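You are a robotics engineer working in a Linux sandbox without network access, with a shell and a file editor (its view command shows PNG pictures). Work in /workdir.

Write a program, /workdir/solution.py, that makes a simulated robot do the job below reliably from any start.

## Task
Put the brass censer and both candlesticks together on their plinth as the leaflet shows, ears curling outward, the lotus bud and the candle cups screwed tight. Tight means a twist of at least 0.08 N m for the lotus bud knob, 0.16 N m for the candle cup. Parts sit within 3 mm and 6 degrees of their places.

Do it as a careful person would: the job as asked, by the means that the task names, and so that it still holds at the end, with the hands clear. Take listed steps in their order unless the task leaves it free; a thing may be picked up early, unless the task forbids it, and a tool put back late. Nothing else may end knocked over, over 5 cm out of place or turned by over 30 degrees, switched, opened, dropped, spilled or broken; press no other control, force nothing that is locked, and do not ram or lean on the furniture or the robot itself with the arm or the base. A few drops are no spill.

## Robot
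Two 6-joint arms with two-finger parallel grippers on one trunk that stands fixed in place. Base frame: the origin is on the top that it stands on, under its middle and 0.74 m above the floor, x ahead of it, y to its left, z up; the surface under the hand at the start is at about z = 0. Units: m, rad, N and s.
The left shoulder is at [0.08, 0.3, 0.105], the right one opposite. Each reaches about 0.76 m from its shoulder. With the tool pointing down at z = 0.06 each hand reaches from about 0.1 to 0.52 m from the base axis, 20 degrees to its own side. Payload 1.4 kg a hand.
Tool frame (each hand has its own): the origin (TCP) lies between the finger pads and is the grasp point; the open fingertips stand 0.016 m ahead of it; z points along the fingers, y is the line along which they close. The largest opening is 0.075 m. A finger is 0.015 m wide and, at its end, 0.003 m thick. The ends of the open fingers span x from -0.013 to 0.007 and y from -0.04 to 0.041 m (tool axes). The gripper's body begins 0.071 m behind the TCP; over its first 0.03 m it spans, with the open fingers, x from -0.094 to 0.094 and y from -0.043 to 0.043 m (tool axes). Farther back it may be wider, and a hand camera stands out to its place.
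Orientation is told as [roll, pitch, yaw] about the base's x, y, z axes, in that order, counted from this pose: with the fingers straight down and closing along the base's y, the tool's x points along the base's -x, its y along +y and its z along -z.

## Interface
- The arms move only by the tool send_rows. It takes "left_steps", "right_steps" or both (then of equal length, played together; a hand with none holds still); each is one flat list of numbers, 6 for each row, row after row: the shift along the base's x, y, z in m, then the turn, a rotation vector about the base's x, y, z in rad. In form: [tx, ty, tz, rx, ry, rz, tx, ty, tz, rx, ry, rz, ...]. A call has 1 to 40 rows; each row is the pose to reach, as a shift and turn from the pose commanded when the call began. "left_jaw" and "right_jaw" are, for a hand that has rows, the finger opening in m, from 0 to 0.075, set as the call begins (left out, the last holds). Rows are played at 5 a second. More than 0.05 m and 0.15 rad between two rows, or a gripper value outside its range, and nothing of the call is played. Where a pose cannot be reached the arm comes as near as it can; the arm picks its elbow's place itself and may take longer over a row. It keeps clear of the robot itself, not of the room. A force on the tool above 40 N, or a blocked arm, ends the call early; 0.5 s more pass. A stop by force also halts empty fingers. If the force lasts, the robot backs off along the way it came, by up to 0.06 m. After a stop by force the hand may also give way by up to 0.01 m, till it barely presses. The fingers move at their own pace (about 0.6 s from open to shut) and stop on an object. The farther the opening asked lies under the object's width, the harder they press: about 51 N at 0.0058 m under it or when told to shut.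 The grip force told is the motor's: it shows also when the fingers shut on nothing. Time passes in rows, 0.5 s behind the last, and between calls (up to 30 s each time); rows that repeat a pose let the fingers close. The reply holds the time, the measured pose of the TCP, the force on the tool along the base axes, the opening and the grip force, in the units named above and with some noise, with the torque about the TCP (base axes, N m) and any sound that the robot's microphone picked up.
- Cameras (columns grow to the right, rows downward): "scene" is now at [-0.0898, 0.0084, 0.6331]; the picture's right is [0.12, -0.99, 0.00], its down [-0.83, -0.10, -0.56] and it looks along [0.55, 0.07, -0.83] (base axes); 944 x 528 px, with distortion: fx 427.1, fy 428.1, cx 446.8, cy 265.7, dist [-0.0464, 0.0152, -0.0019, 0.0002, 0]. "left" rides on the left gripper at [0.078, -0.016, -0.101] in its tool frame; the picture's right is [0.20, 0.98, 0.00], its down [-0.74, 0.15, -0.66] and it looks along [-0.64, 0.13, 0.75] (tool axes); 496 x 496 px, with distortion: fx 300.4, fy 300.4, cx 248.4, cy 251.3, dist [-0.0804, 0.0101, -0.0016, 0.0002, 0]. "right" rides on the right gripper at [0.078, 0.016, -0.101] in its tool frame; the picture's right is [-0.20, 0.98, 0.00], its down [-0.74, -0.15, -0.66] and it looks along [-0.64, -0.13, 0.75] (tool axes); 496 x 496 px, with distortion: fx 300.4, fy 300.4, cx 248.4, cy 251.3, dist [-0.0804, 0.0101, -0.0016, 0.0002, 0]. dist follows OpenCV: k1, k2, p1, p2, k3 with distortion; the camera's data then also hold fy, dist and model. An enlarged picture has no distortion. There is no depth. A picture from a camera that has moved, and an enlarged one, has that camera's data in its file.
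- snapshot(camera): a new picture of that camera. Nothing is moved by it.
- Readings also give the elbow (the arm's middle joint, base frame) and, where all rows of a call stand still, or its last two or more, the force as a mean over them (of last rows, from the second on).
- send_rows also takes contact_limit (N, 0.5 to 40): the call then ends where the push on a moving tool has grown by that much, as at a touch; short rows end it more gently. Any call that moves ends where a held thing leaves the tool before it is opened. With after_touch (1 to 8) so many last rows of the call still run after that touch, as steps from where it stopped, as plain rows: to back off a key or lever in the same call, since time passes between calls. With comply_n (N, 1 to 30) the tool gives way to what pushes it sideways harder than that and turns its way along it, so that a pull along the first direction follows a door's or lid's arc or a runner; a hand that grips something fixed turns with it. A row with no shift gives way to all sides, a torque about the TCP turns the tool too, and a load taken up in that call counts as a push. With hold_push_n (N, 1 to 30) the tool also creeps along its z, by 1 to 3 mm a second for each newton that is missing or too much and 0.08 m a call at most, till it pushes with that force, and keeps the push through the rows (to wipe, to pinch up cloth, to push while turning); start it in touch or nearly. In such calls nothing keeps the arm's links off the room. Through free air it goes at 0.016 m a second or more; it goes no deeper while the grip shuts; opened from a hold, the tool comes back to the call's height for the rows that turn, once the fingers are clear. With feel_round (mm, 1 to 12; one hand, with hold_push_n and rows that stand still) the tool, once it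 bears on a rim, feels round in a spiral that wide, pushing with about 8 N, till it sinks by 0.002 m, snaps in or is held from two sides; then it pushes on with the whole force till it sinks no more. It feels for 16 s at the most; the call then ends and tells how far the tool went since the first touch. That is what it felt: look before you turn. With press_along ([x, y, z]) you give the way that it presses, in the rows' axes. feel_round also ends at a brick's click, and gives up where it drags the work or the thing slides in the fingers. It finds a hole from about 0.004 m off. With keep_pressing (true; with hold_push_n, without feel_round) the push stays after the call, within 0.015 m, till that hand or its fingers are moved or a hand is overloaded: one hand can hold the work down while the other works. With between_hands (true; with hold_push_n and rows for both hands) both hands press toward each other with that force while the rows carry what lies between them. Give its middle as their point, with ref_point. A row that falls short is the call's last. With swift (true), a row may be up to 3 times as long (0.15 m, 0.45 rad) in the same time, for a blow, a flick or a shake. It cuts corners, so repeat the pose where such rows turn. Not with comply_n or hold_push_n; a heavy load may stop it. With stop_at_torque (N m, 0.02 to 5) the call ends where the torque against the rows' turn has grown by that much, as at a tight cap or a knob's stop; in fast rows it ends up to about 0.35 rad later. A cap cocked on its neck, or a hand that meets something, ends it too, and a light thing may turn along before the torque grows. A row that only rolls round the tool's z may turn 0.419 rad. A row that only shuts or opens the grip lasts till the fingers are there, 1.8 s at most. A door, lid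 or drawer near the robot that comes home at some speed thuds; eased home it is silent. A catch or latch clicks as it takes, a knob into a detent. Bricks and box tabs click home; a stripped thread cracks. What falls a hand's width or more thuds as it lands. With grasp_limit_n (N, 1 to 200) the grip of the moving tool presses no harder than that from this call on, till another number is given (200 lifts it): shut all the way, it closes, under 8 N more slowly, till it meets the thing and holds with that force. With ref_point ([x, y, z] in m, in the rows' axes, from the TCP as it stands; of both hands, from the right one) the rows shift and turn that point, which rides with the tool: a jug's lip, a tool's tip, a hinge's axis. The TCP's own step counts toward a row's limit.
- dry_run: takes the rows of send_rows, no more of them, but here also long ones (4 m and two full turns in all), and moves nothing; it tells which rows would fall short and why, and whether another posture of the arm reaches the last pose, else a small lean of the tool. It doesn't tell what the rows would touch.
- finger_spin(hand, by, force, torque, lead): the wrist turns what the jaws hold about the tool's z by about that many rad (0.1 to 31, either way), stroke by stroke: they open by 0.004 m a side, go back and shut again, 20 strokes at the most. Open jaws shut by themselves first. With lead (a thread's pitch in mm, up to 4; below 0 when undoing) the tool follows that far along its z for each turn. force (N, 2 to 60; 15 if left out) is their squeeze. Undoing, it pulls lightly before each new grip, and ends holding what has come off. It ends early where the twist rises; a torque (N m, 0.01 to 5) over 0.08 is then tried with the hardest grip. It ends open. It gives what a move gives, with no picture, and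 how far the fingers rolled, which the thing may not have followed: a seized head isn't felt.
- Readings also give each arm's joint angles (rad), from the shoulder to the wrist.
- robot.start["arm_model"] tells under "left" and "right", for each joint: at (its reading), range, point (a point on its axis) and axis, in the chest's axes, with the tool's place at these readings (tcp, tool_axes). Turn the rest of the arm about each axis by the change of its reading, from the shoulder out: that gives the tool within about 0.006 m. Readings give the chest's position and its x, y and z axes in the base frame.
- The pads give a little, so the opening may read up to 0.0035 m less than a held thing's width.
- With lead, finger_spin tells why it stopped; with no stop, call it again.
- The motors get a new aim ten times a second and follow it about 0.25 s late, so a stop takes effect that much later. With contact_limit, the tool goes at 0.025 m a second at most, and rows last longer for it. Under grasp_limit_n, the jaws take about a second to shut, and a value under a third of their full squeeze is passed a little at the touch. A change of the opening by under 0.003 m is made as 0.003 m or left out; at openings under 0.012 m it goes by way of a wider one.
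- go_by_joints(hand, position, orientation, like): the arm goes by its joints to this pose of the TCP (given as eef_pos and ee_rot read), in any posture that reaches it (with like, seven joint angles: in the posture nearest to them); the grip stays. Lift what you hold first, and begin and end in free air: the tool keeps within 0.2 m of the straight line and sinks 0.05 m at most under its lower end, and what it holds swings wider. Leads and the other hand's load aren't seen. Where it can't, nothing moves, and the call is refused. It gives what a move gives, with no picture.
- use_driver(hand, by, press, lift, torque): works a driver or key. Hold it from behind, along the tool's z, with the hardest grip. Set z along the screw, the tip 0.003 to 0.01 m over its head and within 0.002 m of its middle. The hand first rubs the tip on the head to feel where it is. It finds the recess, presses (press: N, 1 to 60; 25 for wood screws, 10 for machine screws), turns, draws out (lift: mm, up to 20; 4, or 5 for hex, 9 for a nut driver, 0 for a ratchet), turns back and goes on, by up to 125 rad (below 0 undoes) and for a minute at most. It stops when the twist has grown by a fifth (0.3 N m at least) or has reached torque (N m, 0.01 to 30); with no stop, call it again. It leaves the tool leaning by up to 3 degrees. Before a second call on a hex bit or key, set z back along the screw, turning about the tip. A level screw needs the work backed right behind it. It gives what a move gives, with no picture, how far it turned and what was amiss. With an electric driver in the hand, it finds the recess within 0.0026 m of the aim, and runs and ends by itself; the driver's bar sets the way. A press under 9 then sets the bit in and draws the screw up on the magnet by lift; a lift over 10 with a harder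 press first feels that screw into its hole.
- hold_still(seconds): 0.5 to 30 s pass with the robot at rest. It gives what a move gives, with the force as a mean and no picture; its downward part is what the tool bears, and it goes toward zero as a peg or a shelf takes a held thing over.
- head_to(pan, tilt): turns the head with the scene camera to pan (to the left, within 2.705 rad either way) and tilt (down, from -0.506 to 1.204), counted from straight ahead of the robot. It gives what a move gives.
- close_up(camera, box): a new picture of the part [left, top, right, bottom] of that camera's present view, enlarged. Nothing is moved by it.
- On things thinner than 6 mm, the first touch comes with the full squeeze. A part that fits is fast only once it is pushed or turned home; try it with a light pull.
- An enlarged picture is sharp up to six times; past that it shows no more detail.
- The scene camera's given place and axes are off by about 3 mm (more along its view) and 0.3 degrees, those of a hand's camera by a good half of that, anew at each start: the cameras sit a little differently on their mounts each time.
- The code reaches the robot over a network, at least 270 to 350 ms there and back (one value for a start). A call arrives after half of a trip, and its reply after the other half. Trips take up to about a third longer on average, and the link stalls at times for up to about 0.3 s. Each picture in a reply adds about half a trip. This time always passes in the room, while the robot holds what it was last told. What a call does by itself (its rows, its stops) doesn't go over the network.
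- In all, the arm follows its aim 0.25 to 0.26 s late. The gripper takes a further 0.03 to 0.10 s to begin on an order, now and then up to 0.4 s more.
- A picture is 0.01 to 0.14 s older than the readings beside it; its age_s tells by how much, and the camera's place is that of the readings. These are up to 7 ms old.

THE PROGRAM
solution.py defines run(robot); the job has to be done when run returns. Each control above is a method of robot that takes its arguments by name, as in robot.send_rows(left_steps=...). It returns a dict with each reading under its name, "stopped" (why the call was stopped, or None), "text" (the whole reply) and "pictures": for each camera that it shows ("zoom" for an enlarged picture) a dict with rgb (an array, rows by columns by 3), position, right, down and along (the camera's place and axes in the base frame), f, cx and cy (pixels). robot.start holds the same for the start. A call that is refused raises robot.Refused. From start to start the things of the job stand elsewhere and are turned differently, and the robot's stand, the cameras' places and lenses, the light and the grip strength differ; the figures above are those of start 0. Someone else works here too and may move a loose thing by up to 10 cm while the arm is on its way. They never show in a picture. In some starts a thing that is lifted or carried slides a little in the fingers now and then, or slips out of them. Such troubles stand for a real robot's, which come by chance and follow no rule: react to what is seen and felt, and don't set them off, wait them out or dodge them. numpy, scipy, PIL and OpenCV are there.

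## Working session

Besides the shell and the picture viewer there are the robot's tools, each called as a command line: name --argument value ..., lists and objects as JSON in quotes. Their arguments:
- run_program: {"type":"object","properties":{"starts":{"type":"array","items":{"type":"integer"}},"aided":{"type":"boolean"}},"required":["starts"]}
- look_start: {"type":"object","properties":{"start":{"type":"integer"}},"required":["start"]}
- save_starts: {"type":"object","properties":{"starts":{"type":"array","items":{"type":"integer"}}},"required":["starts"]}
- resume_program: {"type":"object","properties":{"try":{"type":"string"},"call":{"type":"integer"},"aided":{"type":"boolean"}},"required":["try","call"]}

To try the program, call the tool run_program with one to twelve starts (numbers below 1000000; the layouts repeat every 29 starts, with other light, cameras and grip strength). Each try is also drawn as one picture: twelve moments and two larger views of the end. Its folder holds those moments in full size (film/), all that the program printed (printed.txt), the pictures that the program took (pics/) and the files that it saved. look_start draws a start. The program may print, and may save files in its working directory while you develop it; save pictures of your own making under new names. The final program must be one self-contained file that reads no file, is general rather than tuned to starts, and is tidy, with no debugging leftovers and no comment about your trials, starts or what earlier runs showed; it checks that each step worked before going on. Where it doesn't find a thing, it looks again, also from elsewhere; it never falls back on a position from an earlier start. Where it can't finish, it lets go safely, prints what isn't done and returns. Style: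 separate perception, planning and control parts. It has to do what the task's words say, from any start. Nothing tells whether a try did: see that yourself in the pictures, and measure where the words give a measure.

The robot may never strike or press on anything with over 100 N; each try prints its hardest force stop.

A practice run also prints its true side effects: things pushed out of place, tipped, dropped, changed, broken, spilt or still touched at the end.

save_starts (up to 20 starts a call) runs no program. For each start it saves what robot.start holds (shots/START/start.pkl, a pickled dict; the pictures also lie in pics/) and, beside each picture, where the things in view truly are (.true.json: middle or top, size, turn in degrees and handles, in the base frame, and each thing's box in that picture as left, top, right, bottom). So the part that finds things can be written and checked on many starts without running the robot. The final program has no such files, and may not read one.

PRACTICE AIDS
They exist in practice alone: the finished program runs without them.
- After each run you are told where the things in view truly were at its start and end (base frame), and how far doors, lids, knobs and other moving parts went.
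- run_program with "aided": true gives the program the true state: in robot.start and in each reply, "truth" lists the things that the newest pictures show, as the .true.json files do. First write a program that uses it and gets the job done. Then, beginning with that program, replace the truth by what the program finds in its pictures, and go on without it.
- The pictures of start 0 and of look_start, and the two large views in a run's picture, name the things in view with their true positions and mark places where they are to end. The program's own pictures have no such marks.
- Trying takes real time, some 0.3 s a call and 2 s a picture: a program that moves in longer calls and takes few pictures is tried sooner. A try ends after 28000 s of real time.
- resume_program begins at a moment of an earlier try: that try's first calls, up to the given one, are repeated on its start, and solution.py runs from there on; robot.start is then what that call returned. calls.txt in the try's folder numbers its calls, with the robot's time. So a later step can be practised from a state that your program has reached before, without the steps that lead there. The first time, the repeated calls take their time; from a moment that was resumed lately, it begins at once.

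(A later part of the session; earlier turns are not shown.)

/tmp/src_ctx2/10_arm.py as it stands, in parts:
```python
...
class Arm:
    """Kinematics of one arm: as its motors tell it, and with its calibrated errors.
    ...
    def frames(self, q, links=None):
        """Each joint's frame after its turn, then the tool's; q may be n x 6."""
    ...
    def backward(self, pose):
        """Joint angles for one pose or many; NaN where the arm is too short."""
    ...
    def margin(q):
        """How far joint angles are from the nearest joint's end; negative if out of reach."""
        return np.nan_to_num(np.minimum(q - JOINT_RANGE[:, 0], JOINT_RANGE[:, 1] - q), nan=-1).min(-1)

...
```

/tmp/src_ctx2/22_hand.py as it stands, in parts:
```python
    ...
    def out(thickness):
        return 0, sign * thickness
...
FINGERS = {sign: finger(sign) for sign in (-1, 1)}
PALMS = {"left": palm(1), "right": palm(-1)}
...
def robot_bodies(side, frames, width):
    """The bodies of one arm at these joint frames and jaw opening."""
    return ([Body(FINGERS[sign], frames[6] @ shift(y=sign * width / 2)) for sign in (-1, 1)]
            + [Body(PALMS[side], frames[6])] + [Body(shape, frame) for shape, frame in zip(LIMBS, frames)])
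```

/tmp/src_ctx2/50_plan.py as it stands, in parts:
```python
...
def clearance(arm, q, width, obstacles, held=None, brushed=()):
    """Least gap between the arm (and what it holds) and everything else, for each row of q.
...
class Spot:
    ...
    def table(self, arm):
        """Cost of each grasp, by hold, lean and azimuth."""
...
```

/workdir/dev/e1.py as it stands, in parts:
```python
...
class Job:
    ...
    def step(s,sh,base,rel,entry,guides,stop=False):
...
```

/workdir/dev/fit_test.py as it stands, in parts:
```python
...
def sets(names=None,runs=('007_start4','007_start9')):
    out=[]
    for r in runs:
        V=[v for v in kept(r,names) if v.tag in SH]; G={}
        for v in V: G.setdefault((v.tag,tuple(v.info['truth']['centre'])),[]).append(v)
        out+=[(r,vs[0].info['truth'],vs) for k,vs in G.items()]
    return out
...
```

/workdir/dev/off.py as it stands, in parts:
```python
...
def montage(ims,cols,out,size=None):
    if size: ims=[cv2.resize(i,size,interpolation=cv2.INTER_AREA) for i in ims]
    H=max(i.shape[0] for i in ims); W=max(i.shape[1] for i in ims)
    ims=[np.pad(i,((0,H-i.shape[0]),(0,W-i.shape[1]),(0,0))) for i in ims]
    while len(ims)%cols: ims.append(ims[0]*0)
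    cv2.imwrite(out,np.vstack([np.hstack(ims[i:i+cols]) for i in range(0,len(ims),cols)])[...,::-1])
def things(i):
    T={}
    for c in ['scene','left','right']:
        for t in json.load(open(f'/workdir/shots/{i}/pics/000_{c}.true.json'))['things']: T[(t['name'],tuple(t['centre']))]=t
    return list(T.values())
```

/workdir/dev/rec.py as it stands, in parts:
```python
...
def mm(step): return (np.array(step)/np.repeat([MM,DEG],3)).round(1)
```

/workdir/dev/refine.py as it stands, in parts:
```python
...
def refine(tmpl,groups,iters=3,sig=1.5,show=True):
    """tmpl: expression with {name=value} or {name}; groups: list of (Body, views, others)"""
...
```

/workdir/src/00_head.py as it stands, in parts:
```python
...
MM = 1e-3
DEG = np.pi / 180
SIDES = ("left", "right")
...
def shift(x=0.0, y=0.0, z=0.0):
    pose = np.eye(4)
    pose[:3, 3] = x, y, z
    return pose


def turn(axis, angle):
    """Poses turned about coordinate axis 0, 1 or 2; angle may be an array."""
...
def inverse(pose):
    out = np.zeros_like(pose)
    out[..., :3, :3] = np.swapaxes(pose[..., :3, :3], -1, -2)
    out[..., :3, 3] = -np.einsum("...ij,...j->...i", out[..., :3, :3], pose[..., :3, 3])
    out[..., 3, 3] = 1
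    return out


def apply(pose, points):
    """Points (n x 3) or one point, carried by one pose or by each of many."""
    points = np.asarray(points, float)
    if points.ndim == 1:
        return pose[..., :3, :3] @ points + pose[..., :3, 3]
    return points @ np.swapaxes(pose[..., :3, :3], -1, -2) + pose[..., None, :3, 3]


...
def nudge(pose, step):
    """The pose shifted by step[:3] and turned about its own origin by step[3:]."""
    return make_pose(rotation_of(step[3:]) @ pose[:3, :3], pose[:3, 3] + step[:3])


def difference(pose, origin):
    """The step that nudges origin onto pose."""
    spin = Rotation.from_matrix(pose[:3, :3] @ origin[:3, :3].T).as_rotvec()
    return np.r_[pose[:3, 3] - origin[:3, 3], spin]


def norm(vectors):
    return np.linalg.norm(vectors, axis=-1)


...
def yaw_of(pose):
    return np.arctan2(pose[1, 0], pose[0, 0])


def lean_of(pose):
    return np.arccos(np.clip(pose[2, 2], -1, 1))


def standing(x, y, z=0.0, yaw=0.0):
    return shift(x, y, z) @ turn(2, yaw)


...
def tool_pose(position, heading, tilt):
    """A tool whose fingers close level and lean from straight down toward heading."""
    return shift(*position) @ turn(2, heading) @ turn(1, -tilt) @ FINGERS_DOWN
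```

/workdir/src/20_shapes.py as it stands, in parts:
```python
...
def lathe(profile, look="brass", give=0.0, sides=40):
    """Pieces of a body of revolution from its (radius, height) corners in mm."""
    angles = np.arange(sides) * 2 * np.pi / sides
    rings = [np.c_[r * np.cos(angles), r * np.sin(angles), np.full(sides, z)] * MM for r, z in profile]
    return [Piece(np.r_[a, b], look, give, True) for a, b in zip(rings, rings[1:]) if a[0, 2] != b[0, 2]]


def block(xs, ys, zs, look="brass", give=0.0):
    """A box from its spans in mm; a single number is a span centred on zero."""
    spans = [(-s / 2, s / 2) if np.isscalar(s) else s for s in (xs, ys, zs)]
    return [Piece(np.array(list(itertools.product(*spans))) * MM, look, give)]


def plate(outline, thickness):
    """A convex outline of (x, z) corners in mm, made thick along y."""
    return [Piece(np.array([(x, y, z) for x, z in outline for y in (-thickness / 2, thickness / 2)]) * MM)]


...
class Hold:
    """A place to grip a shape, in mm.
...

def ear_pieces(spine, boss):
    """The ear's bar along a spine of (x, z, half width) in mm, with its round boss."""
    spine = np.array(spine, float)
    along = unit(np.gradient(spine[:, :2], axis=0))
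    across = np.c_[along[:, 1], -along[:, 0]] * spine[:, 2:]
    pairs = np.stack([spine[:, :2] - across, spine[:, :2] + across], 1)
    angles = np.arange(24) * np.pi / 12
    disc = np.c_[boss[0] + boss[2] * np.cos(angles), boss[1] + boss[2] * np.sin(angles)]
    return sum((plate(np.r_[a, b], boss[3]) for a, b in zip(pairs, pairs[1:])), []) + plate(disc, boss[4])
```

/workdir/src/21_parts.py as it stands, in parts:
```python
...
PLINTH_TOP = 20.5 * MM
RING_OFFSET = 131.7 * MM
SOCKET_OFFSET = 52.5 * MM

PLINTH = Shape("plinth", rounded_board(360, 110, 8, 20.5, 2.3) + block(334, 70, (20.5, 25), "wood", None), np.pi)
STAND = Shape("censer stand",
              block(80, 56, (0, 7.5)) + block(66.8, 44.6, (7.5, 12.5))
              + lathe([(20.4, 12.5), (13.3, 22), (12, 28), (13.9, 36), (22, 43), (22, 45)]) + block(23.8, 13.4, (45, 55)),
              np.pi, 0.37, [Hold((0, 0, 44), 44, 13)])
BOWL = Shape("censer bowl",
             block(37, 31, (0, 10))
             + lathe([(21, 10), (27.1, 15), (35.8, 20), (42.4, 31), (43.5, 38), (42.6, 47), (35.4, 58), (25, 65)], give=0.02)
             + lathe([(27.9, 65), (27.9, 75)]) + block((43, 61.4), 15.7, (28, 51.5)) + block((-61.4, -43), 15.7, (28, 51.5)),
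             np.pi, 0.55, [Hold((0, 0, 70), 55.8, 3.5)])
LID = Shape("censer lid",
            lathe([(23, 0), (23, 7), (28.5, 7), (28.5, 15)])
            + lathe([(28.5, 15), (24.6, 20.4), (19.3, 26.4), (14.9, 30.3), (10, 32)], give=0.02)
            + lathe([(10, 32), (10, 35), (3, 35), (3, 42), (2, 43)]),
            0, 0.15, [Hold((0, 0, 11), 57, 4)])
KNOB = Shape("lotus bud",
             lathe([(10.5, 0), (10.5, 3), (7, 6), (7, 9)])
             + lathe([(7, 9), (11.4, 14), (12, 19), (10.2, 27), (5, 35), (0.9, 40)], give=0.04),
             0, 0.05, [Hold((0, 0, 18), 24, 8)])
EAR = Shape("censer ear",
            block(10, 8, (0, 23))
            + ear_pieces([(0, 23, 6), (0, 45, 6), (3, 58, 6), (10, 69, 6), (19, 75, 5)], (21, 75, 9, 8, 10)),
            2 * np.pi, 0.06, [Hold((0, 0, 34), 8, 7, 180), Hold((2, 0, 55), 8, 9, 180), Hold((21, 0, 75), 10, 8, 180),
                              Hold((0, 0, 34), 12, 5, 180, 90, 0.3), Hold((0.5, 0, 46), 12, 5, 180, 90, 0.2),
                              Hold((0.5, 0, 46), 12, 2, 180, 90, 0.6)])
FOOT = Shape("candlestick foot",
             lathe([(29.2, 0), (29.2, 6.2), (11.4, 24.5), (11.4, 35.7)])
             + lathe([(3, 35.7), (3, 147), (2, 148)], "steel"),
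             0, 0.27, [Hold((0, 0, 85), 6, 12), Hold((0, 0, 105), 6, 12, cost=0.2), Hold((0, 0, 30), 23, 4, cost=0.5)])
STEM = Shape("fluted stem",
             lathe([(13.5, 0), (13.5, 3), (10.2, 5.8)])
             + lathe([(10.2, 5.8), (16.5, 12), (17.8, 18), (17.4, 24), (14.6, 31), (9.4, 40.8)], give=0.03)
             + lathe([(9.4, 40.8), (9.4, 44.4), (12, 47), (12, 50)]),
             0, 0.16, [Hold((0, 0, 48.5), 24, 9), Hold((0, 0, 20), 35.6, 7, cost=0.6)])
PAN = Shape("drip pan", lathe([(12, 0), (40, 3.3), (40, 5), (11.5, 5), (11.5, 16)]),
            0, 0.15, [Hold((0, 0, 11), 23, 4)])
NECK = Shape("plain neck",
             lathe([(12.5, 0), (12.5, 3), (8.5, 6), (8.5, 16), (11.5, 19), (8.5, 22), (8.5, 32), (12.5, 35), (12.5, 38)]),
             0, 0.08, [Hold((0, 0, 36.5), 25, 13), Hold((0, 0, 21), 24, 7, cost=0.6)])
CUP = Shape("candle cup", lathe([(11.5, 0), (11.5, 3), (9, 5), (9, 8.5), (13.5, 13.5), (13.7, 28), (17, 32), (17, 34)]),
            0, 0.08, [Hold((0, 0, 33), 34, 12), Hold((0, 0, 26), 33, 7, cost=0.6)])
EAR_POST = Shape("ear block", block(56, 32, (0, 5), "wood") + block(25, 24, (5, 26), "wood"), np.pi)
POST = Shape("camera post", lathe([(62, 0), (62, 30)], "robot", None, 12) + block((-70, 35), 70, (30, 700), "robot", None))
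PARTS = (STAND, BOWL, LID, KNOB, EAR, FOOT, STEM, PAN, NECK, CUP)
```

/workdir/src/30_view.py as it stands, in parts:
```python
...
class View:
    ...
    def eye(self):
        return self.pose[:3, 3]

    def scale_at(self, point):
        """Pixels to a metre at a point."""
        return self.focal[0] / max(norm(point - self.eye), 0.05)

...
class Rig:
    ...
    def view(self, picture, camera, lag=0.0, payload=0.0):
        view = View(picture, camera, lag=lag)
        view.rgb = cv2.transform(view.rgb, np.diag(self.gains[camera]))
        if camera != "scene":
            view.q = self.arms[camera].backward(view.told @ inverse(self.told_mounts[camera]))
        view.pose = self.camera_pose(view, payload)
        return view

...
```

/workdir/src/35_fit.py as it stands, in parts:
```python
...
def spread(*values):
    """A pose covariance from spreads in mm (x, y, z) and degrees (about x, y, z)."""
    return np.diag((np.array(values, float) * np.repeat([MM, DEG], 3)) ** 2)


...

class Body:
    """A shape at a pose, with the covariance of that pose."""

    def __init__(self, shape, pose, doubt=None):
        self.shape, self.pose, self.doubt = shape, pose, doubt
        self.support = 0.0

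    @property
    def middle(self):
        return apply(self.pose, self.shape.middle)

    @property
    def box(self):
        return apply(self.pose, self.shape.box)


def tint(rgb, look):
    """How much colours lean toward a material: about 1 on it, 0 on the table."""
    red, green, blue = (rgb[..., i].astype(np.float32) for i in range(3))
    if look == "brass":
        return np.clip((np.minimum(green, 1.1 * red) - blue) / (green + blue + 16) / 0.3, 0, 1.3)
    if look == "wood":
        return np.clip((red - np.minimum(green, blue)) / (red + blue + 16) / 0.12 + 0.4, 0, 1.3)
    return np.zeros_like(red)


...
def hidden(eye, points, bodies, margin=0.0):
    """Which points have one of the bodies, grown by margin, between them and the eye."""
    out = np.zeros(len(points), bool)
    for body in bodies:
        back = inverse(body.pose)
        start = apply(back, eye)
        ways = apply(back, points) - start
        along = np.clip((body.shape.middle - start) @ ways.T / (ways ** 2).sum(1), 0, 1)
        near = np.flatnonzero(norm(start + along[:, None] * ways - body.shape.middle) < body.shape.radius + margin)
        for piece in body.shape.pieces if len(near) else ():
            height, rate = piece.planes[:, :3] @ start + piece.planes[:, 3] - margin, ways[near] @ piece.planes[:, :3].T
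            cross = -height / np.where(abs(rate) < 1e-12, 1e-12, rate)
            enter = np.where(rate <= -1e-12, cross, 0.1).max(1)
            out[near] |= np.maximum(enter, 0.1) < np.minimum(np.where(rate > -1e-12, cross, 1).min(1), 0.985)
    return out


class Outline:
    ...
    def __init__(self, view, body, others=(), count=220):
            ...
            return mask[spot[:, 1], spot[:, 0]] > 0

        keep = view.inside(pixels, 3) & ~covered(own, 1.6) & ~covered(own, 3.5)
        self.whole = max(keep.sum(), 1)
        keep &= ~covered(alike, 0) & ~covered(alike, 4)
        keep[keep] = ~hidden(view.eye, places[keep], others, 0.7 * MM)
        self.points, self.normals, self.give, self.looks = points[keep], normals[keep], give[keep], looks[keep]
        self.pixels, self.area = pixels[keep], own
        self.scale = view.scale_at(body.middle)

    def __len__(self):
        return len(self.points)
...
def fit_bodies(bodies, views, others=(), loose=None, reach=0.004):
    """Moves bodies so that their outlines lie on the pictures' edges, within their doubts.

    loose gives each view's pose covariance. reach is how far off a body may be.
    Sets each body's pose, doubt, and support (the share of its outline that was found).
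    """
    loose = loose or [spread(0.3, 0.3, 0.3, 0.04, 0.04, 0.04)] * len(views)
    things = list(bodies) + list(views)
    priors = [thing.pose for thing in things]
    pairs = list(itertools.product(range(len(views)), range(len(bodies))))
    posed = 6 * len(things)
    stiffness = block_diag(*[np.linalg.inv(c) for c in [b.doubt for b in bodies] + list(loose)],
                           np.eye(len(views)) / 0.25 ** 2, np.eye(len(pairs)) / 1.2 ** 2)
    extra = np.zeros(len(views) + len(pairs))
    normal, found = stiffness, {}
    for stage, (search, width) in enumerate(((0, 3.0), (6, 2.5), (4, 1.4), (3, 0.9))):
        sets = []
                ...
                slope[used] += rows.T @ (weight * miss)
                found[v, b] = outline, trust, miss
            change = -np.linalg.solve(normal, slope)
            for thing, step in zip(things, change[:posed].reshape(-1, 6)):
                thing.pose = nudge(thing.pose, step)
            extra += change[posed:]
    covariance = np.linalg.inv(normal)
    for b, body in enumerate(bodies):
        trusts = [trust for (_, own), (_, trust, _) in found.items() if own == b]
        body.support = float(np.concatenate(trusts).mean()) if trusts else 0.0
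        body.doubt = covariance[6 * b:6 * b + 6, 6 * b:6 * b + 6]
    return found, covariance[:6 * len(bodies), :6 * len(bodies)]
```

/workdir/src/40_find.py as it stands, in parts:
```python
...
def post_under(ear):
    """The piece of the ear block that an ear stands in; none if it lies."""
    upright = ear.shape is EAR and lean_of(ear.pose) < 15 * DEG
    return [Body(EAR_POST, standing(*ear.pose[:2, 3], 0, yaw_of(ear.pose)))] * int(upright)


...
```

View /tmp/a.png

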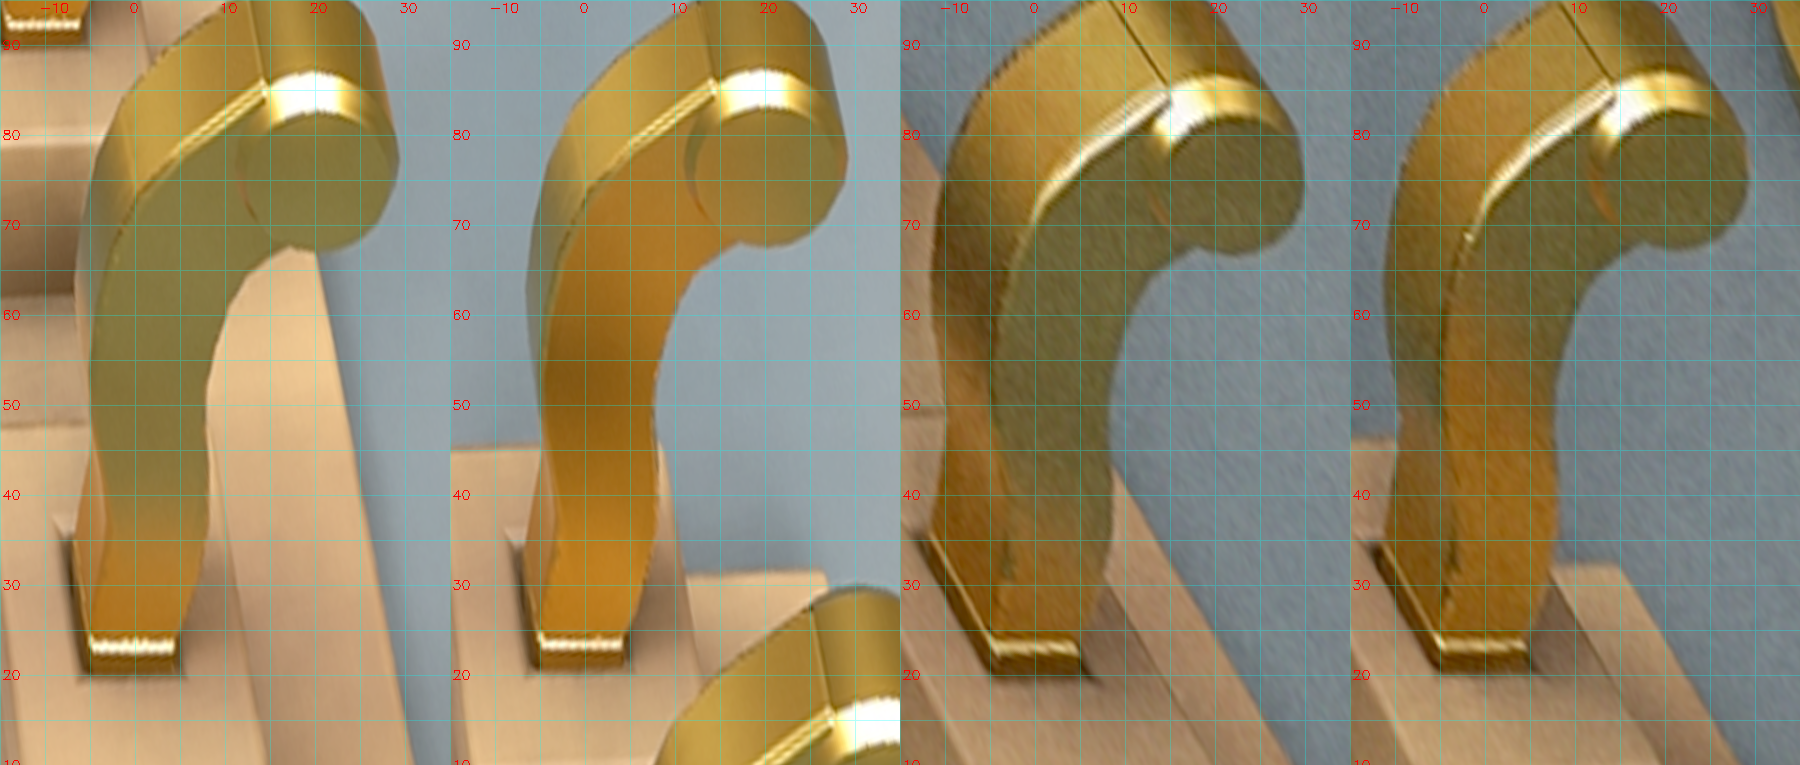

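```bash
cd /workdir; python3 - <<'EOF'
import re
s=open('src/20_shapes.py').read()
i=s.index('def ear_pieces')
s=s[:i]+'''def bar(rungs, thickness):
    """A flat curved bar from rungs across it, each (x, z, x, z) in mm."""
    return sum((plate(np.reshape([a, b], (4, 2)), thickness) for a, b in zip(rungs, rungs[1:])), [])


def disc(x, z, radius, thickness):
    angles = np.arange(24) * np.pi / 12
    return plate(np.c_[x + radius * np.cos(angles), z + radius * np.sin(angles)], thickness)


'''
open('src/20_shapes.py','w').write(s)
s=open('src/21_parts.py').read()
a=s.index('            block(10, 8, (0, 23))'); b=s.index('            2 * np.pi, 0.06')
s=s[:a]+'''            block(9.5, 8, (0, 23.5)) + disc(20.3, 75.5, 8.7, 10)
            + bar([(-4.8, 23.5, 4.8, 23.5), (-3.6, 36, 8, 37), (-4.7, 52, 8, 51), (-3.5, 63, 9.5, 59), (0, 72.5, 12, 64),
                   (7, 79.5, 15, 66), (14.5, 83, 18, 67.5)], 7.6),
'''+s[b:]
open('src/21_parts.py','w').write(s)
EOF
cat > /tmp/ear2.py <<'EOF'
exec(open('/workdir/dev/refine.py').read())
S=sets(['censer ear']); Gs=[]
B=[]
for r,t,vs in S:
    c=np.array(t['centre']); T=standing(c[0],c[1],0.005,np.radians(t['yaw']))@shift(-0.0135)@turn(1,3*DEG)
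    B.append(Body(EAR,T,spread(1.5,1.5,0.5,1,1,2)))
for k,(r,t,vs) in enumerate(S):
    Gs.append((B[k],vs,post_under(B[k])+[Body(EAR,B[k^1].pose)]))
ims=refine("block(9.5,8,(0,23.5))+disc({bx=20.3},{bz=75.5},{br=8.7},{bt=10})+bar([(-4.8,23.5,4.8,23.5),({a1=-3.6},36,{b1=8},37),({a2=-4.7},52,{b2=8},51),({a3=-3.5},63,{b3=9.5},59),({a4=0},72.5,{b4=12},64),(7,{c5=79.5},15,{d5=66}),(14.5,{c6=83},18,67.5)],{t=7.6})",Gs,4,1.0)
for b in B: print(round(b.support,2),round(lean_of(b.pose)/DEG,1))
montage([cv2.resize(i,None,fx=1.5,fy=1.5) for i in ims],4,'/tmp/a.png')
EOF
python3 /tmp/ear2.py
```

```text
rms 0.45 bx=20.2(0.2) bz=76.0(0.2) br=9.5(0.1) bt=8.0(0.2) a1=-3.0(0.1) b1=8.2(0.1) a2=-5.0(0.1) b2=7.6(0.1) a3=-3.6(0.2) b3=9.7(0.2) a4=0.3(0.2) b4=12.4(0.2) c5=79.2(0.3) d5=65.9(0.3) c6=84.2(0.3) t=7.6(0.1)
block(9.5,8,(0,23.5))+disc(20.2,76,9.5,8)+bar([(-4.8,23.5,4.8,23.5),(-3,36,8.2,37),(-5,52,7.6,51),(-3.6,63,9.7,59),(0.3,72.5,12.4,64),(7,79.2,15,65.9),(14.5,84.2,18,67.5)],7.6)
[np.float64(5.0), np.float64(4.9), np.float64(5.1), np.float64(5.1)]
0.73 2.5
0.83 2.7
0.79 2.9
0.83 2.4
```

View /tmp/a.png

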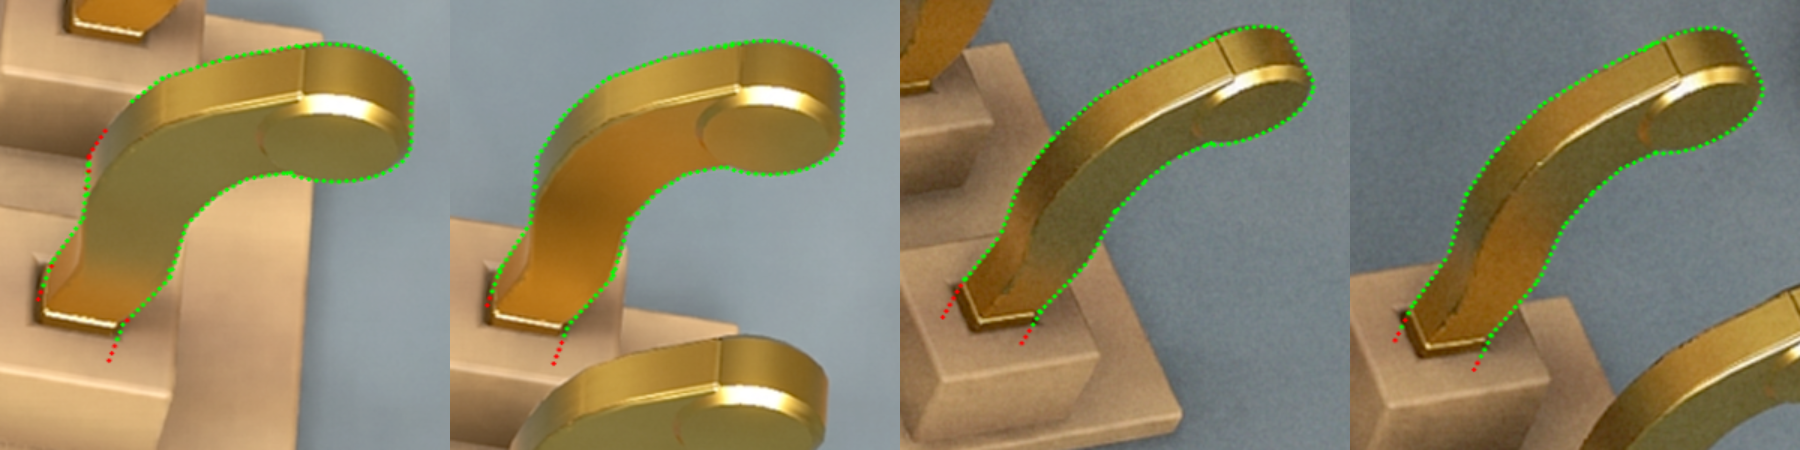

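```bash
cd /workdir; python3 - <<'EOF'
s=open('src/21_parts.py').read()
a=s.index('            block(9.5, 8, (0, 23.5))'); b=s.index('FOOT = Shape')
s=s[:a]+'''            block(9.5, 8, (0, 23.5)) + disc(20.2, 75.8, 9.5, 8)
            + bar([(-4.8, 23.5, 4.8, 23.5), (-3, 36, 8.2, 37), (-5, 52, 7.6, 51), (-3.6, 63, 9.7, 59),
                   (0.3, 72.5, 12.4, 64), (7, 79.2, 15, 65.9), (14.5, 84, 18, 67.5)], 7.6),
            2 * np.pi, 0.06,
            [Hold((2.4, 0, 36), 8, 7, 180), Hold((2, 0, 55), 8, 9, 180), Hold((20, 0, 75.5), 10, 8, 180),
             Hold((2, 0, 38), 12.5, 5, 180, 90, 0.3), Hold((1.5, 0, 49), 13, 6, 180, 90, 0.2),
             Hold((1.5, 0, 49), 13, 2.5, 180, 90, 0.6)])
'''+s[b:]
s=s.replace('''lathe([(62, 0), (62, 30)], "robot", None, 12) + block((-70, 35), 70, (30, 700), "robot", None))''','''lathe([(66, 0), (66, 34)], "robot", None, 12)
             + block((-76, 41), 82, (30, 700), "robot", None))''')
open('src/21_parts.py','w').write(s)
s=open('src/35_fit.py').read()
s=s.replace('''            out[near] |= np.maximum(enter, 0.1) < np.minimum(np.where(rate > -1e-12, cross, 1).min(1), 0.985)''','''            leave = np.where(rate > -1e-12, cross, 1).min(1)
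            out[near] |= np.maximum(enter, 0.1) < np.minimum(leave, 1 - 3 * MM / norm(ways[near]))''')
open('src/35_fit.py','w').write(s)
EOF
cat dev/off.py | head -30; cat > /tmp/t.py <<'EOF'
exec(open('/workdir/dev/ofl.py').read())
L=[]
for n in range(29):
    T=things(n)
    l=[t for t in T if 'leaflet' in t['name']]
    p=[t for t in T if 'plinth' in t['name']]
    print(n,len(T),[(t['centre'],t['size'],t['yaw']) for t in l],[(t['centre'][:2],t['yaw']) for t in p])
EOF
python3 /tmp/t.py
```

```text
import json,glob,pickle,cv2,numpy as np,os,sys
sys.path.insert(0,'/workdir/dev')
from kin import *
np.set_printoptions(precision=4,suppress=True,linewidth=200)
def load(f):
    p=json.load(open(f[:-4]+'.json'))
    for k in('position','right','down','along'): p[k]=np.array(p[k])
    p['rgb']=cv2.imread(f)[...,::-1].copy(); return p
def project(pic,P):
    P=np.atleast_2d(P)-pic['position']; z=P@pic['along']; x=P@pic['right']/z; y=P@pic['down']/z
    if 'dist' in pic:
        k1,k2,p1,p2,k3=pic['dist']; r=x*x+y*y; f=1+k1*r+k2*r*r
        x,y=x*f+2*p1*x*y+p2*(r+2*x*x),y*f+p1*(r+2*y*y)+2*p2*x*y
    return np.c_[pic['cx']+pic['f']*x,pic['cy']+pic.get('fy',pic['f'])*y]
def montage(ims,cols,out,size=None):
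    if size: ims=[cv2.resize(i,size,interpolation=cv2.INTER_AREA) for i in ims]
    H=max(i.shape[0] for i in ims); W=max(i.shape[1] for i in ims)
    ims=[np.pad(i,((0,H-i.shape[0]),(0,W-i.shape[1]),(0,0))) for i in ims]
    while len(ims)%cols: ims.append(ims[0]*0)
    cv2.imwrite(out,np.vstack([np.hstack(ims[i:i+cols]) for i in range(0,len(ims),cols)])[...,::-1])
def things(i):
    T={}
    for c in ['scene','left','right']:
        for t in json.load(open(f'/workdir/shots/{i}/pics/000_{c}.true.json'))['things']: T[(t['name'],tuple(t['centre']))]=t
    return list(T.values())
0 16 [] [([0.258, -0.02], -12.0)]
1 16 [] [([0.283, -0.154], -76.0)]
2 16 [] [([0.321, 0.36], 7.0)]
3 16 [] [([0.307, -0.052], -89.0)]
4 16 [] [([0.31, 0.167], -88.0)]
5 16 [] [([0.275, -0.112], -86.0)]
6 16 [] [([0.292, 0.078], -89.0)]
7 16 [] [([0.29, -0.23], -90.0)]
8 16 [] [([0.221, -0.093], -91.0)]
9 16 [] [([0.272, 0.0], -90.0)]
10 16 [] [([0.26, 0.081], -87.0)]
11 16 [] [([0.251, -0.205], -95.0)]
12 16 [] [([0.271, 0.053], -94.0)]
13 16 [] [([0.3, -0.053], 76.0)]
14 16 [] [([0.148, 0.143], 7.0)]
15 16 [] [([0.267, 0.161], -88.0)]
16 16 [] [([0.288, 0.046], 79.0)]
17 16 [] [([0.322, -0.057], -82.0)]
18 16 [] [([0.297, 0.165], -91.0)]
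19 16 [] [([0.287, -0.131], -90.0)]
20 16 [] [([0.288, 0.262], -92.0)]
21 16 [] [([0.28, 0.05], -89.0)]
22 16 [] [([0.291, 0.071], -88.0)]
23 16 [] [([0.29, -0.018], -87.0)]
24 16 [] [([0.305, 0.283], -86.0)]
25 16 [] [([0.251, -0.209], -93.0)]
26 16 [] [([0.287, 0.274], -89.0)]
27 16 [] [([0.28, 0.14], -90.0)]
28 16 [] [([0.29, 0.07], -90.0)]
```

```bash
cd /workdir; cat > /tmp/t.py <<'EOF'
exec(open('/workdir/dev/ofl.py').read())
rng=np.random.default_rng(2)
A={s:Arm(s) for s in SIDES}
def ext(arm,qa,qb):
    q=np.linspace(qa,qb,20); F=arm.frames(q)
    P=np.concatenate([apply(F[6]@shift(y=s*0.0375),FINGERS[s].corners) for s in(-1,1)]+[apply(F[6],PALMS[arm.side].corners)],1)
    o=SIDES[arm.side=='left']; qp=A[o].backward(tool_pose([0.13,0.58*A[o].sign,0.27],1.3*A[o].sign,0.7))
    g=clearance(arm,q,0.075,[Body(POST,np.eye(4))]+robot_bodies(o,A[o].frames(qp),0.075))
    return P[...,2].min().round(3),P[...,0].max().round(3),g.min().round(3)
for s in SIDES:
    arm=A[s]; Q=[]
    while len(Q)<12:
        p=np.array([rng.uniform(0.15,0.42),arm.sign*rng.uniform(-0.05,0.55),rng.uniform(0.2,0.28)])
        h=np.arctan2(-p[1],0.6-p[0])+rng.normal()*0.5; t=rng.uniform(0.15,0.8); r=rng.normal()*0.4
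        q=arm.backward(tool_pose(p,h,t)@turn(2,r))
        if arm.margin(q)>0.1 and norm(p[:2]-arm.base[:2])>0.2: Q.append((q,np.r_[p,h,t,r]*[1,arm.sign,1,arm.sign,1,arm.sign]))
    Q=sorted(Q,key=lambda q:q[0][0]+rng.normal()*0.2); last=arm.backward(tool_pose([0.13,0.58*arm.sign,0.27],1.3*arm.sign,0.7))
    for q,p in Q: print(s,p.round(2),q.round(2),ext(arm,last,q)); last=q
EOF
python3 /tmp/t.py; grep -h "^\[.*\] \[" runs/01[23]*/log.txt | head -5;  grep -h -A2 "leaflet" runs/01[23]*/log.txt | head -20
```

```text
left [ 0.34  0.28  0.2  -0.96  0.75  0.36] [-0.2  -0.27  1.83  1.22  0.9  -1.38] (np.float64(0.179), np.float64(0.392), np.float64(0.04))
left [ 0.37  0.32  0.25 -0.79  0.64  0.02] [-0.24 -0.01  1.36  1.43  1.03 -0.96] (np.float64(0.179), np.float64(0.444), np.float64(0.04))
left [ 0.35  0.29  0.25 -0.91  0.78 -0.35] [-0.28 -0.06  1.47  1.38  0.86 -0.71] (np.float64(0.225), np.float64(0.444), np.float64(0.04))
left [ 0.37  0.25  0.26 -0.35  0.49  0.53] [ 0.21 -0.03  1.36  1.32  1.51 -0.65] (np.float64(0.223), np.float64(0.449), np.float64(0.04))
left [ 0.42  0.13  0.26  0.23  0.6  -0.38] [0.5  0.26 1.04 1.38 1.95 1.01] (np.float64(0.23), np.float64(0.487), np.float64(0.04))
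left [ 0.32  0.17  0.26 -0.33  0.46 -0.19] [ 0.46 -0.05  1.36  1.38  1.63  0.31] (np.float64(0.235), np.float64(0.487), np.float64(0.04))
left [ 0.22  0.05  0.21 -0.54  0.68 -0.71] [ 1.06 -0.34  1.87  1.    1.89  1.13] (np.float64(0.183), np.float64(0.397), np.float64(0.028))
left [ 0.26  0.06  0.23 -0.09  0.73  0.16] [ 1.11 -0.09  1.58  1.22  2.18  0.73] (np.float64(0.183), np.float64(0.302), np.float64(0.028))
left [0.32 0.03 0.21 0.13 0.62 0.51] [0.99 0.31 1.14 1.39 2.12 0.53] (np.float64(0.188), np.float64(0.378), np.float64(0.04))
left [ 0.2  -0.02  0.22 -0.23  0.52 -0.12] [1.25 0.16 1.27 1.42 2.   1.08] (np.float64(0.188), np.float64(0.378), np.float64(0.011))
left [ 0.18  0.07  0.21 -0.71  0.78  0.04] [ 1.27 -0.48  2.    0.93  1.95  0.38] (np.float64(0.189), np.float64(0.267), np.float64(0.003))
left [ 0.18 -0.03  0.26 -0.65  0.73  0.49] [1.44 0.02 1.39 1.17 2.07 0.16] (np.float64(0.189), np.float64(0.244), np.float64(0.008))
right [ 0.41  0.36  0.24 -0.83  0.6   0.73] [-0.29  0.09  1.34  1.42  1.04 -1.77] (np.float64(0.205), np.float64(0.456), np.float64(0.04))
right [ 0.3   0.33  0.22 -0.44  0.78 -0.35] [-0.44 -0.45  1.92  1.11  1.   -0.36] (np.float64(0.193), np.float64(0.456), np.float64(0.04))
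right [ 0.38  0.34  0.25 -0.48  0.68 -0.64] [-0.38 -0.02  1.44  1.23  1.07 -0.09] (np.float64(0.193), np.float64(0.433), np.float64(0.04))
right [ 0.31  0.27  0.21 -0.56  0.75 -0.43] [-0.14 -0.45  1.97  0.99  1.11 -0.12] (np.float64(0.179), np.float64(0.433), np.float64(0.04))
right [ 0.36  0.27  0.21 -0.48  0.36 -0.27] [ 0.02  0.01  1.48  1.33  1.41 -0.16] (np.float64(0.179), np.float64(0.445), np.float64(0.04))
right [ 0.3   0.14  0.22 -1.28  0.55  0.24] [ 0.49 -0.19  1.66  1.25  1.19 -0.95] (np.float64(0.188), np.float64(0.445), np.float64(0.04))
right [0.36 0.17 0.21 0.1  0.48 0.24] [0.51 0.02 1.48 1.23 1.84 0.31] (np.float64(0.19), np.float64(0.424), np.float64(0.04))
right [ 0.31  0.16  0.26 -0.85  0.58  0.22] [ 0.49 -0.2   1.52  1.27  1.38 -0.51] (np.float64(0.191), np.float64(0.423), np.float64(0.04))
right [ 0.29  0.14  0.23 -0.49  0.56 -0.12] [ 0.62 -0.23  1.66  1.16  1.64  0.24] (np.float64(0.211), np.float64(0.379), np.float64(0.04))
right [ 0.4   0.02  0.21 -0.44  0.52  0.18] [0.75 0.43 0.99 1.22 1.72 0.09] (np.float64(0.192), np.float64(0.474), np.float64(0.04))
right [0.25 0.11 0.2  0.06 0.52 0.56] [ 1.   -0.08  1.62  1.33  2.02  0.44] (np.float64(0.175), np.float64(0.474), np.float64(0.04))
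right [ 0.18  0.09  0.21 -0.22  0.51 -0.05] [ 1.21 -0.24  1.69  1.39  1.99  0.98] (np.float64(0.175), np.float64(0.324), np.float64(0.038))
[63 103s] [293 348 322 396 243 123 213 238 235 145 234 242 226 204 144  54  99   3 134  82 140  29  58  60 143 150 211 184 108]
[79 133s]  lifted [-0.4 -1.9 -4.4 -0.5  0.4 -0.2] [-4.1, -8.3, -5.8] 0.0428
[92 146s]  down -2 [-0.6 -0.1  2.6 -0.2 -0.   0. ] [-0.1, -0.5, 3.5] 0.0428
[97 150s]  PLACED [ 0.4 -1.1  0.2  0.  -0.2  0. ] [261.4829 -20.9623  21.4252]
[105 168s]  lifted [ 3.2  6.1  6.4  2.  -1.  -0.1] [1.0, 1.6, 1.3] 0.0
[69 115s] leaflet [[ 0.5427 -0.0837  0.0435]
 [ 0.6001  0.1025  0.1417]
 [ 0.6679  0.2776  0.2588]]
--
[10 14s] leaflet [[ 0.5413 -0.0109  0.043 ]
 [ 0.5971  0.163   0.1389]
 [ 0.6662  0.3477  0.2593]]
--
[10 16s] leaflet [[ 0.5555 -0.2459  0.0463]
 [ 0.608  -0.0269  0.1362]
 [ 0.6795  0.1401  0.2592]]
--
[10 15s] leaflet [[ 0.5427 -0.0837  0.0435]
 [ 0.6001  0.1025  0.1417]
 [ 0.6679  0.2776  0.2588]]
--
[10 16s] leaflet [[ 0.5555 -0.2459  0.0463]
 [ 0.608  -0.0269  0.1362]
 [ 0.6795  0.1401  0.2592]]
```

```bash
cd /workdir; cp -r src /tmp/src_ctx4; cat > src/23_scene.py <<'EOF'
# =============================================================================
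# Models: the state of the work
# =============================================================================

class Body:
    """A shape at a pose, with the covariance of that pose."""

    def __init__(self, shape, pose, doubt=None):
        self.shape, self.pose, self.doubt = shape, pose, doubt
        self.support = self.evidence = 0.0

    @property
    def middle(self):
        return apply(self.pose, self.shape.middle)

    @property
    def box(self):
        return apply(self.pose, self.shape.box)


class Seat:
    """A place for a part: on the part in a base seat, or with no base on the table.

    entry is how far the part goes into or onto its base. twist (N m) is how tight it is screwed.
    """

    def __init__(self, shape, base=None, offset=np.eye(4), entry=0.0, twist=0.0):
        self.shape, self.base, self.offset, self.entry, self.twist = shape, base, offset, entry, twist
        self.part, self.tight = None, False

    @property
    def pose(self):
        return self.base.part.pose @ self.offset if self.base else self.offset

    @property
    def done(self):
        return self.part is not None and (self.tight or not self.twist)

    def rests_on(self, other):
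        return self is other or (self.base is not None and self.base.rests_on(other))

    def error(self, part):
        """How far a part is from this seat: sideways, in height, and in angle."""
        local = inverse(self.pose) @ part.pose
        period = self.shape.period
        yaw = abs((yaw_of(local) + period / 2) % period - period / 2) if period else 0.0
        return norm(local[:2, 3]), local[2, 3], max(lean_of(local), yaw)

    def takes(self, part):
        """Whether a part sits here; a screwed one may still be at the start of its thread."""
        aside, height, angle = self.error(part)
        return aside < 2.4 * MM and -3 * MM < height < 2 * MM + THREAD * (self.twist > 0) and angle < 5 * DEG


def leaflet_steps(plinth):
    """The seats of the finished set, in the steps that the leaflet shows."""
    feet = [Seat(FOOT, plinth, shift(sign * RING_OFFSET, 0, PLINTH_TOP), 5 * MM) for sign in (-1, 1)]
    stand = Seat(STAND, plinth, shift(z=PLINTH_TOP), 5 * MM)
    bowl = Seat(BOWL, stand, shift(z=45 * MM), 10 * MM)
    lid = Seat(LID, bowl, shift(z=68 * MM), 7 * MM)
    knob = Seat(KNOB, lid, shift(z=35 * MM), 8 * MM, twist=0.08)
    ears = [Seat(EAR, bowl, turn(2, side) @ shift(SOCKET_OFFSET, 0, 29.5 * MM), 22 * MM) for side in (0, np.pi)]
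    on_rods = [[Seat(shape, foot, shift(z=height * MM), FOOT.high[2] - height * MM, twist) for foot in feet]
               for shape, height, twist in ((STEM, 35.7, 0), (PAN, 85.7, 0), (NECK, 101.7, 0), (CUP, 139.7, 0.16))]
    return [feet + [stand], [bowl], [lid], [knob], ears] + on_rods


class Grip:
    """A part in one hand: the hold that it is gripped by, and its pose in the tool's frame."""

    def __init__(self, side, part, hold, pose):
        self.side, self.part, self.hold, self.pose = side, part, hold, pose


class Scene:
    """What is known of the things on the table."""

    def __init__(self):
        self.plinth = Seat(PLINTH)
        self.steps = leaflet_steps(self.plinth)
        self.seats = sum(self.steps, [])
        self.loose, self.fixtures, self.grip = [], [], None

    def parts(self):
        """All parts that are known, wherever they are."""
        return self.loose + [seat.part for seat in self.seats if seat.part] + ([self.grip.part] if self.grip else [])

    def things(self, without=()):
        """Everything known that stands on the table."""
        bodies = self.loose + self.fixtures + [seat.part for seat in [self.plinth] + self.seats if seat.part]
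        return [body for body in bodies if body not in without]

    def shortage(self, shape):
        return sum(seat.shape is shape for seat in self.seats) - sum(part.shape is shape for part in self.parts())

    def missing(self):
        return [shape for shape in PARTS if self.shortage(shape) > 0]

    def pending(self):
        """The unfinished seats of the first unfinished step."""
        steps = ([seat for seat in step if not seat.done] for step in self.steps)
        return next((step for step in steps if step), [])

    def stack(self, base):
        """The parts in a seat and on top of it."""
        return [seat.part for seat in [self.plinth] + self.seats if seat.part and seat.rests_on(base)]

    def carry(self, seat, pose):
        """Gives a seat's part a new pose; the censer or candlestick that it belongs to goes along."""
        change, root = pose @ inverse(seat.part.pose), seat
        while root.base not in (None, self.plinth):
            root = root.base
        for part in self.stack(root):
            part.pose = nudge(part.pose, difference(change @ part.pose, part.pose))

    def fill(self, seat, part):
        """Notes that a part sits in a seat."""
        self.forget(part)
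        if seat.base is None:
            self.loose.append(part)
            return
        local = inverse(seat.pose) @ part.pose
        seat.part = part
        part.pose = seat.pose @ shift(z=max(local[2, 3], 0) * (seat.twist > 0)) @ turn(2, yaw_of(local))

    def forget(self, part):
        """Notes that a part, and all that sat on it, is no longer where it was."""
        self.loose = [body for body in self.loose if body is not part]
        if self.grip and self.grip.part is part:
            self.grip = None
        for base in [seat for seat in self.seats if seat.part is part]:
            for seat in self.seats:
                if seat.rests_on(base):
                    seat.part = None


EOF
python3 - <<'EOF'
s=open('/workdir/src/35_fit.py').read()
a=s.index('class Body:'); b=s.index('def tint(')
s=s[:a]+s[b:]
s=s.replace('''        trusts = [trust for (_, own), (_, trust, _) in found.items() if own == b]
        body.support = float(np.concatenate(trusts).mean()) if trusts else 0.0
''','''        seen = [(outline, trust) for (_, own), (outline, trust, _) in found.items() if own == b]
        body.support = float(np.concatenate([trust for _, trust in seen]).mean()) if seen else 0.0
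        body.evidence = sum((trust - 0.55).sum() * outline.spacing for outline, trust in seen)
''')
s=s.replace('''        self.scale = view.scale_at(body.middle)
''','''        self.scale = view.scale_at(body.middle)
        self.spacing = gap / self.scale
''')
s=s.replace('''    Sets each body's pose, doubt, and support (the share of its outline that was found).
''','''    Sets each body's pose, doubt, support (the share of its outline that was found)
    and evidence (by what length the found outline outweighs the rest).
''')
s=s.replace("    return found, covariance[:6 * len(bodies), :6 * len(bodies)]","    return found")
s=s.replace('''    things = list(bodies) + list(views)
''','''    views = [copy.copy(view) for view in views]
    things = list(bodies) + views
''')
open('/workdir/src/35_fit.py','w').write(s)
s=open('/workdir/src/21_parts.py').read()
s=s.replace("SOCKET_OFFSET = 52.5 * MM\n","SOCKET_OFFSET = 52.5 * MM\nTHREAD, PITCH = 6.2 * MM, 1 * MM\n")
open('/workdir/src/21_parts.py','w').write(s)
EOF
grep -n "outline.area\|\.area" src/*.py; tail -5 src/21_parts.py; tail -3 src/22_hand.py | cat -A | tail -3
```

```text
src/35_fit.py:111:        self.pixels, self.area = pixels[keep], own
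POST = Shape("camera post", lathe([(66, 0), (66, 34)], "robot", None, 12)
             + block((-76, 41), 82, (30, 700), "robot", None))
PARTS = (STAND, BOWL, LID, KNOB, EAR, FOOT, STEM, PAN, NECK, CUP)


            + [Body(PALMS[side], frames[6])] + [Body(shape, frame) for shape, frame in zip(LIMBS, frames)])$
$
$
```

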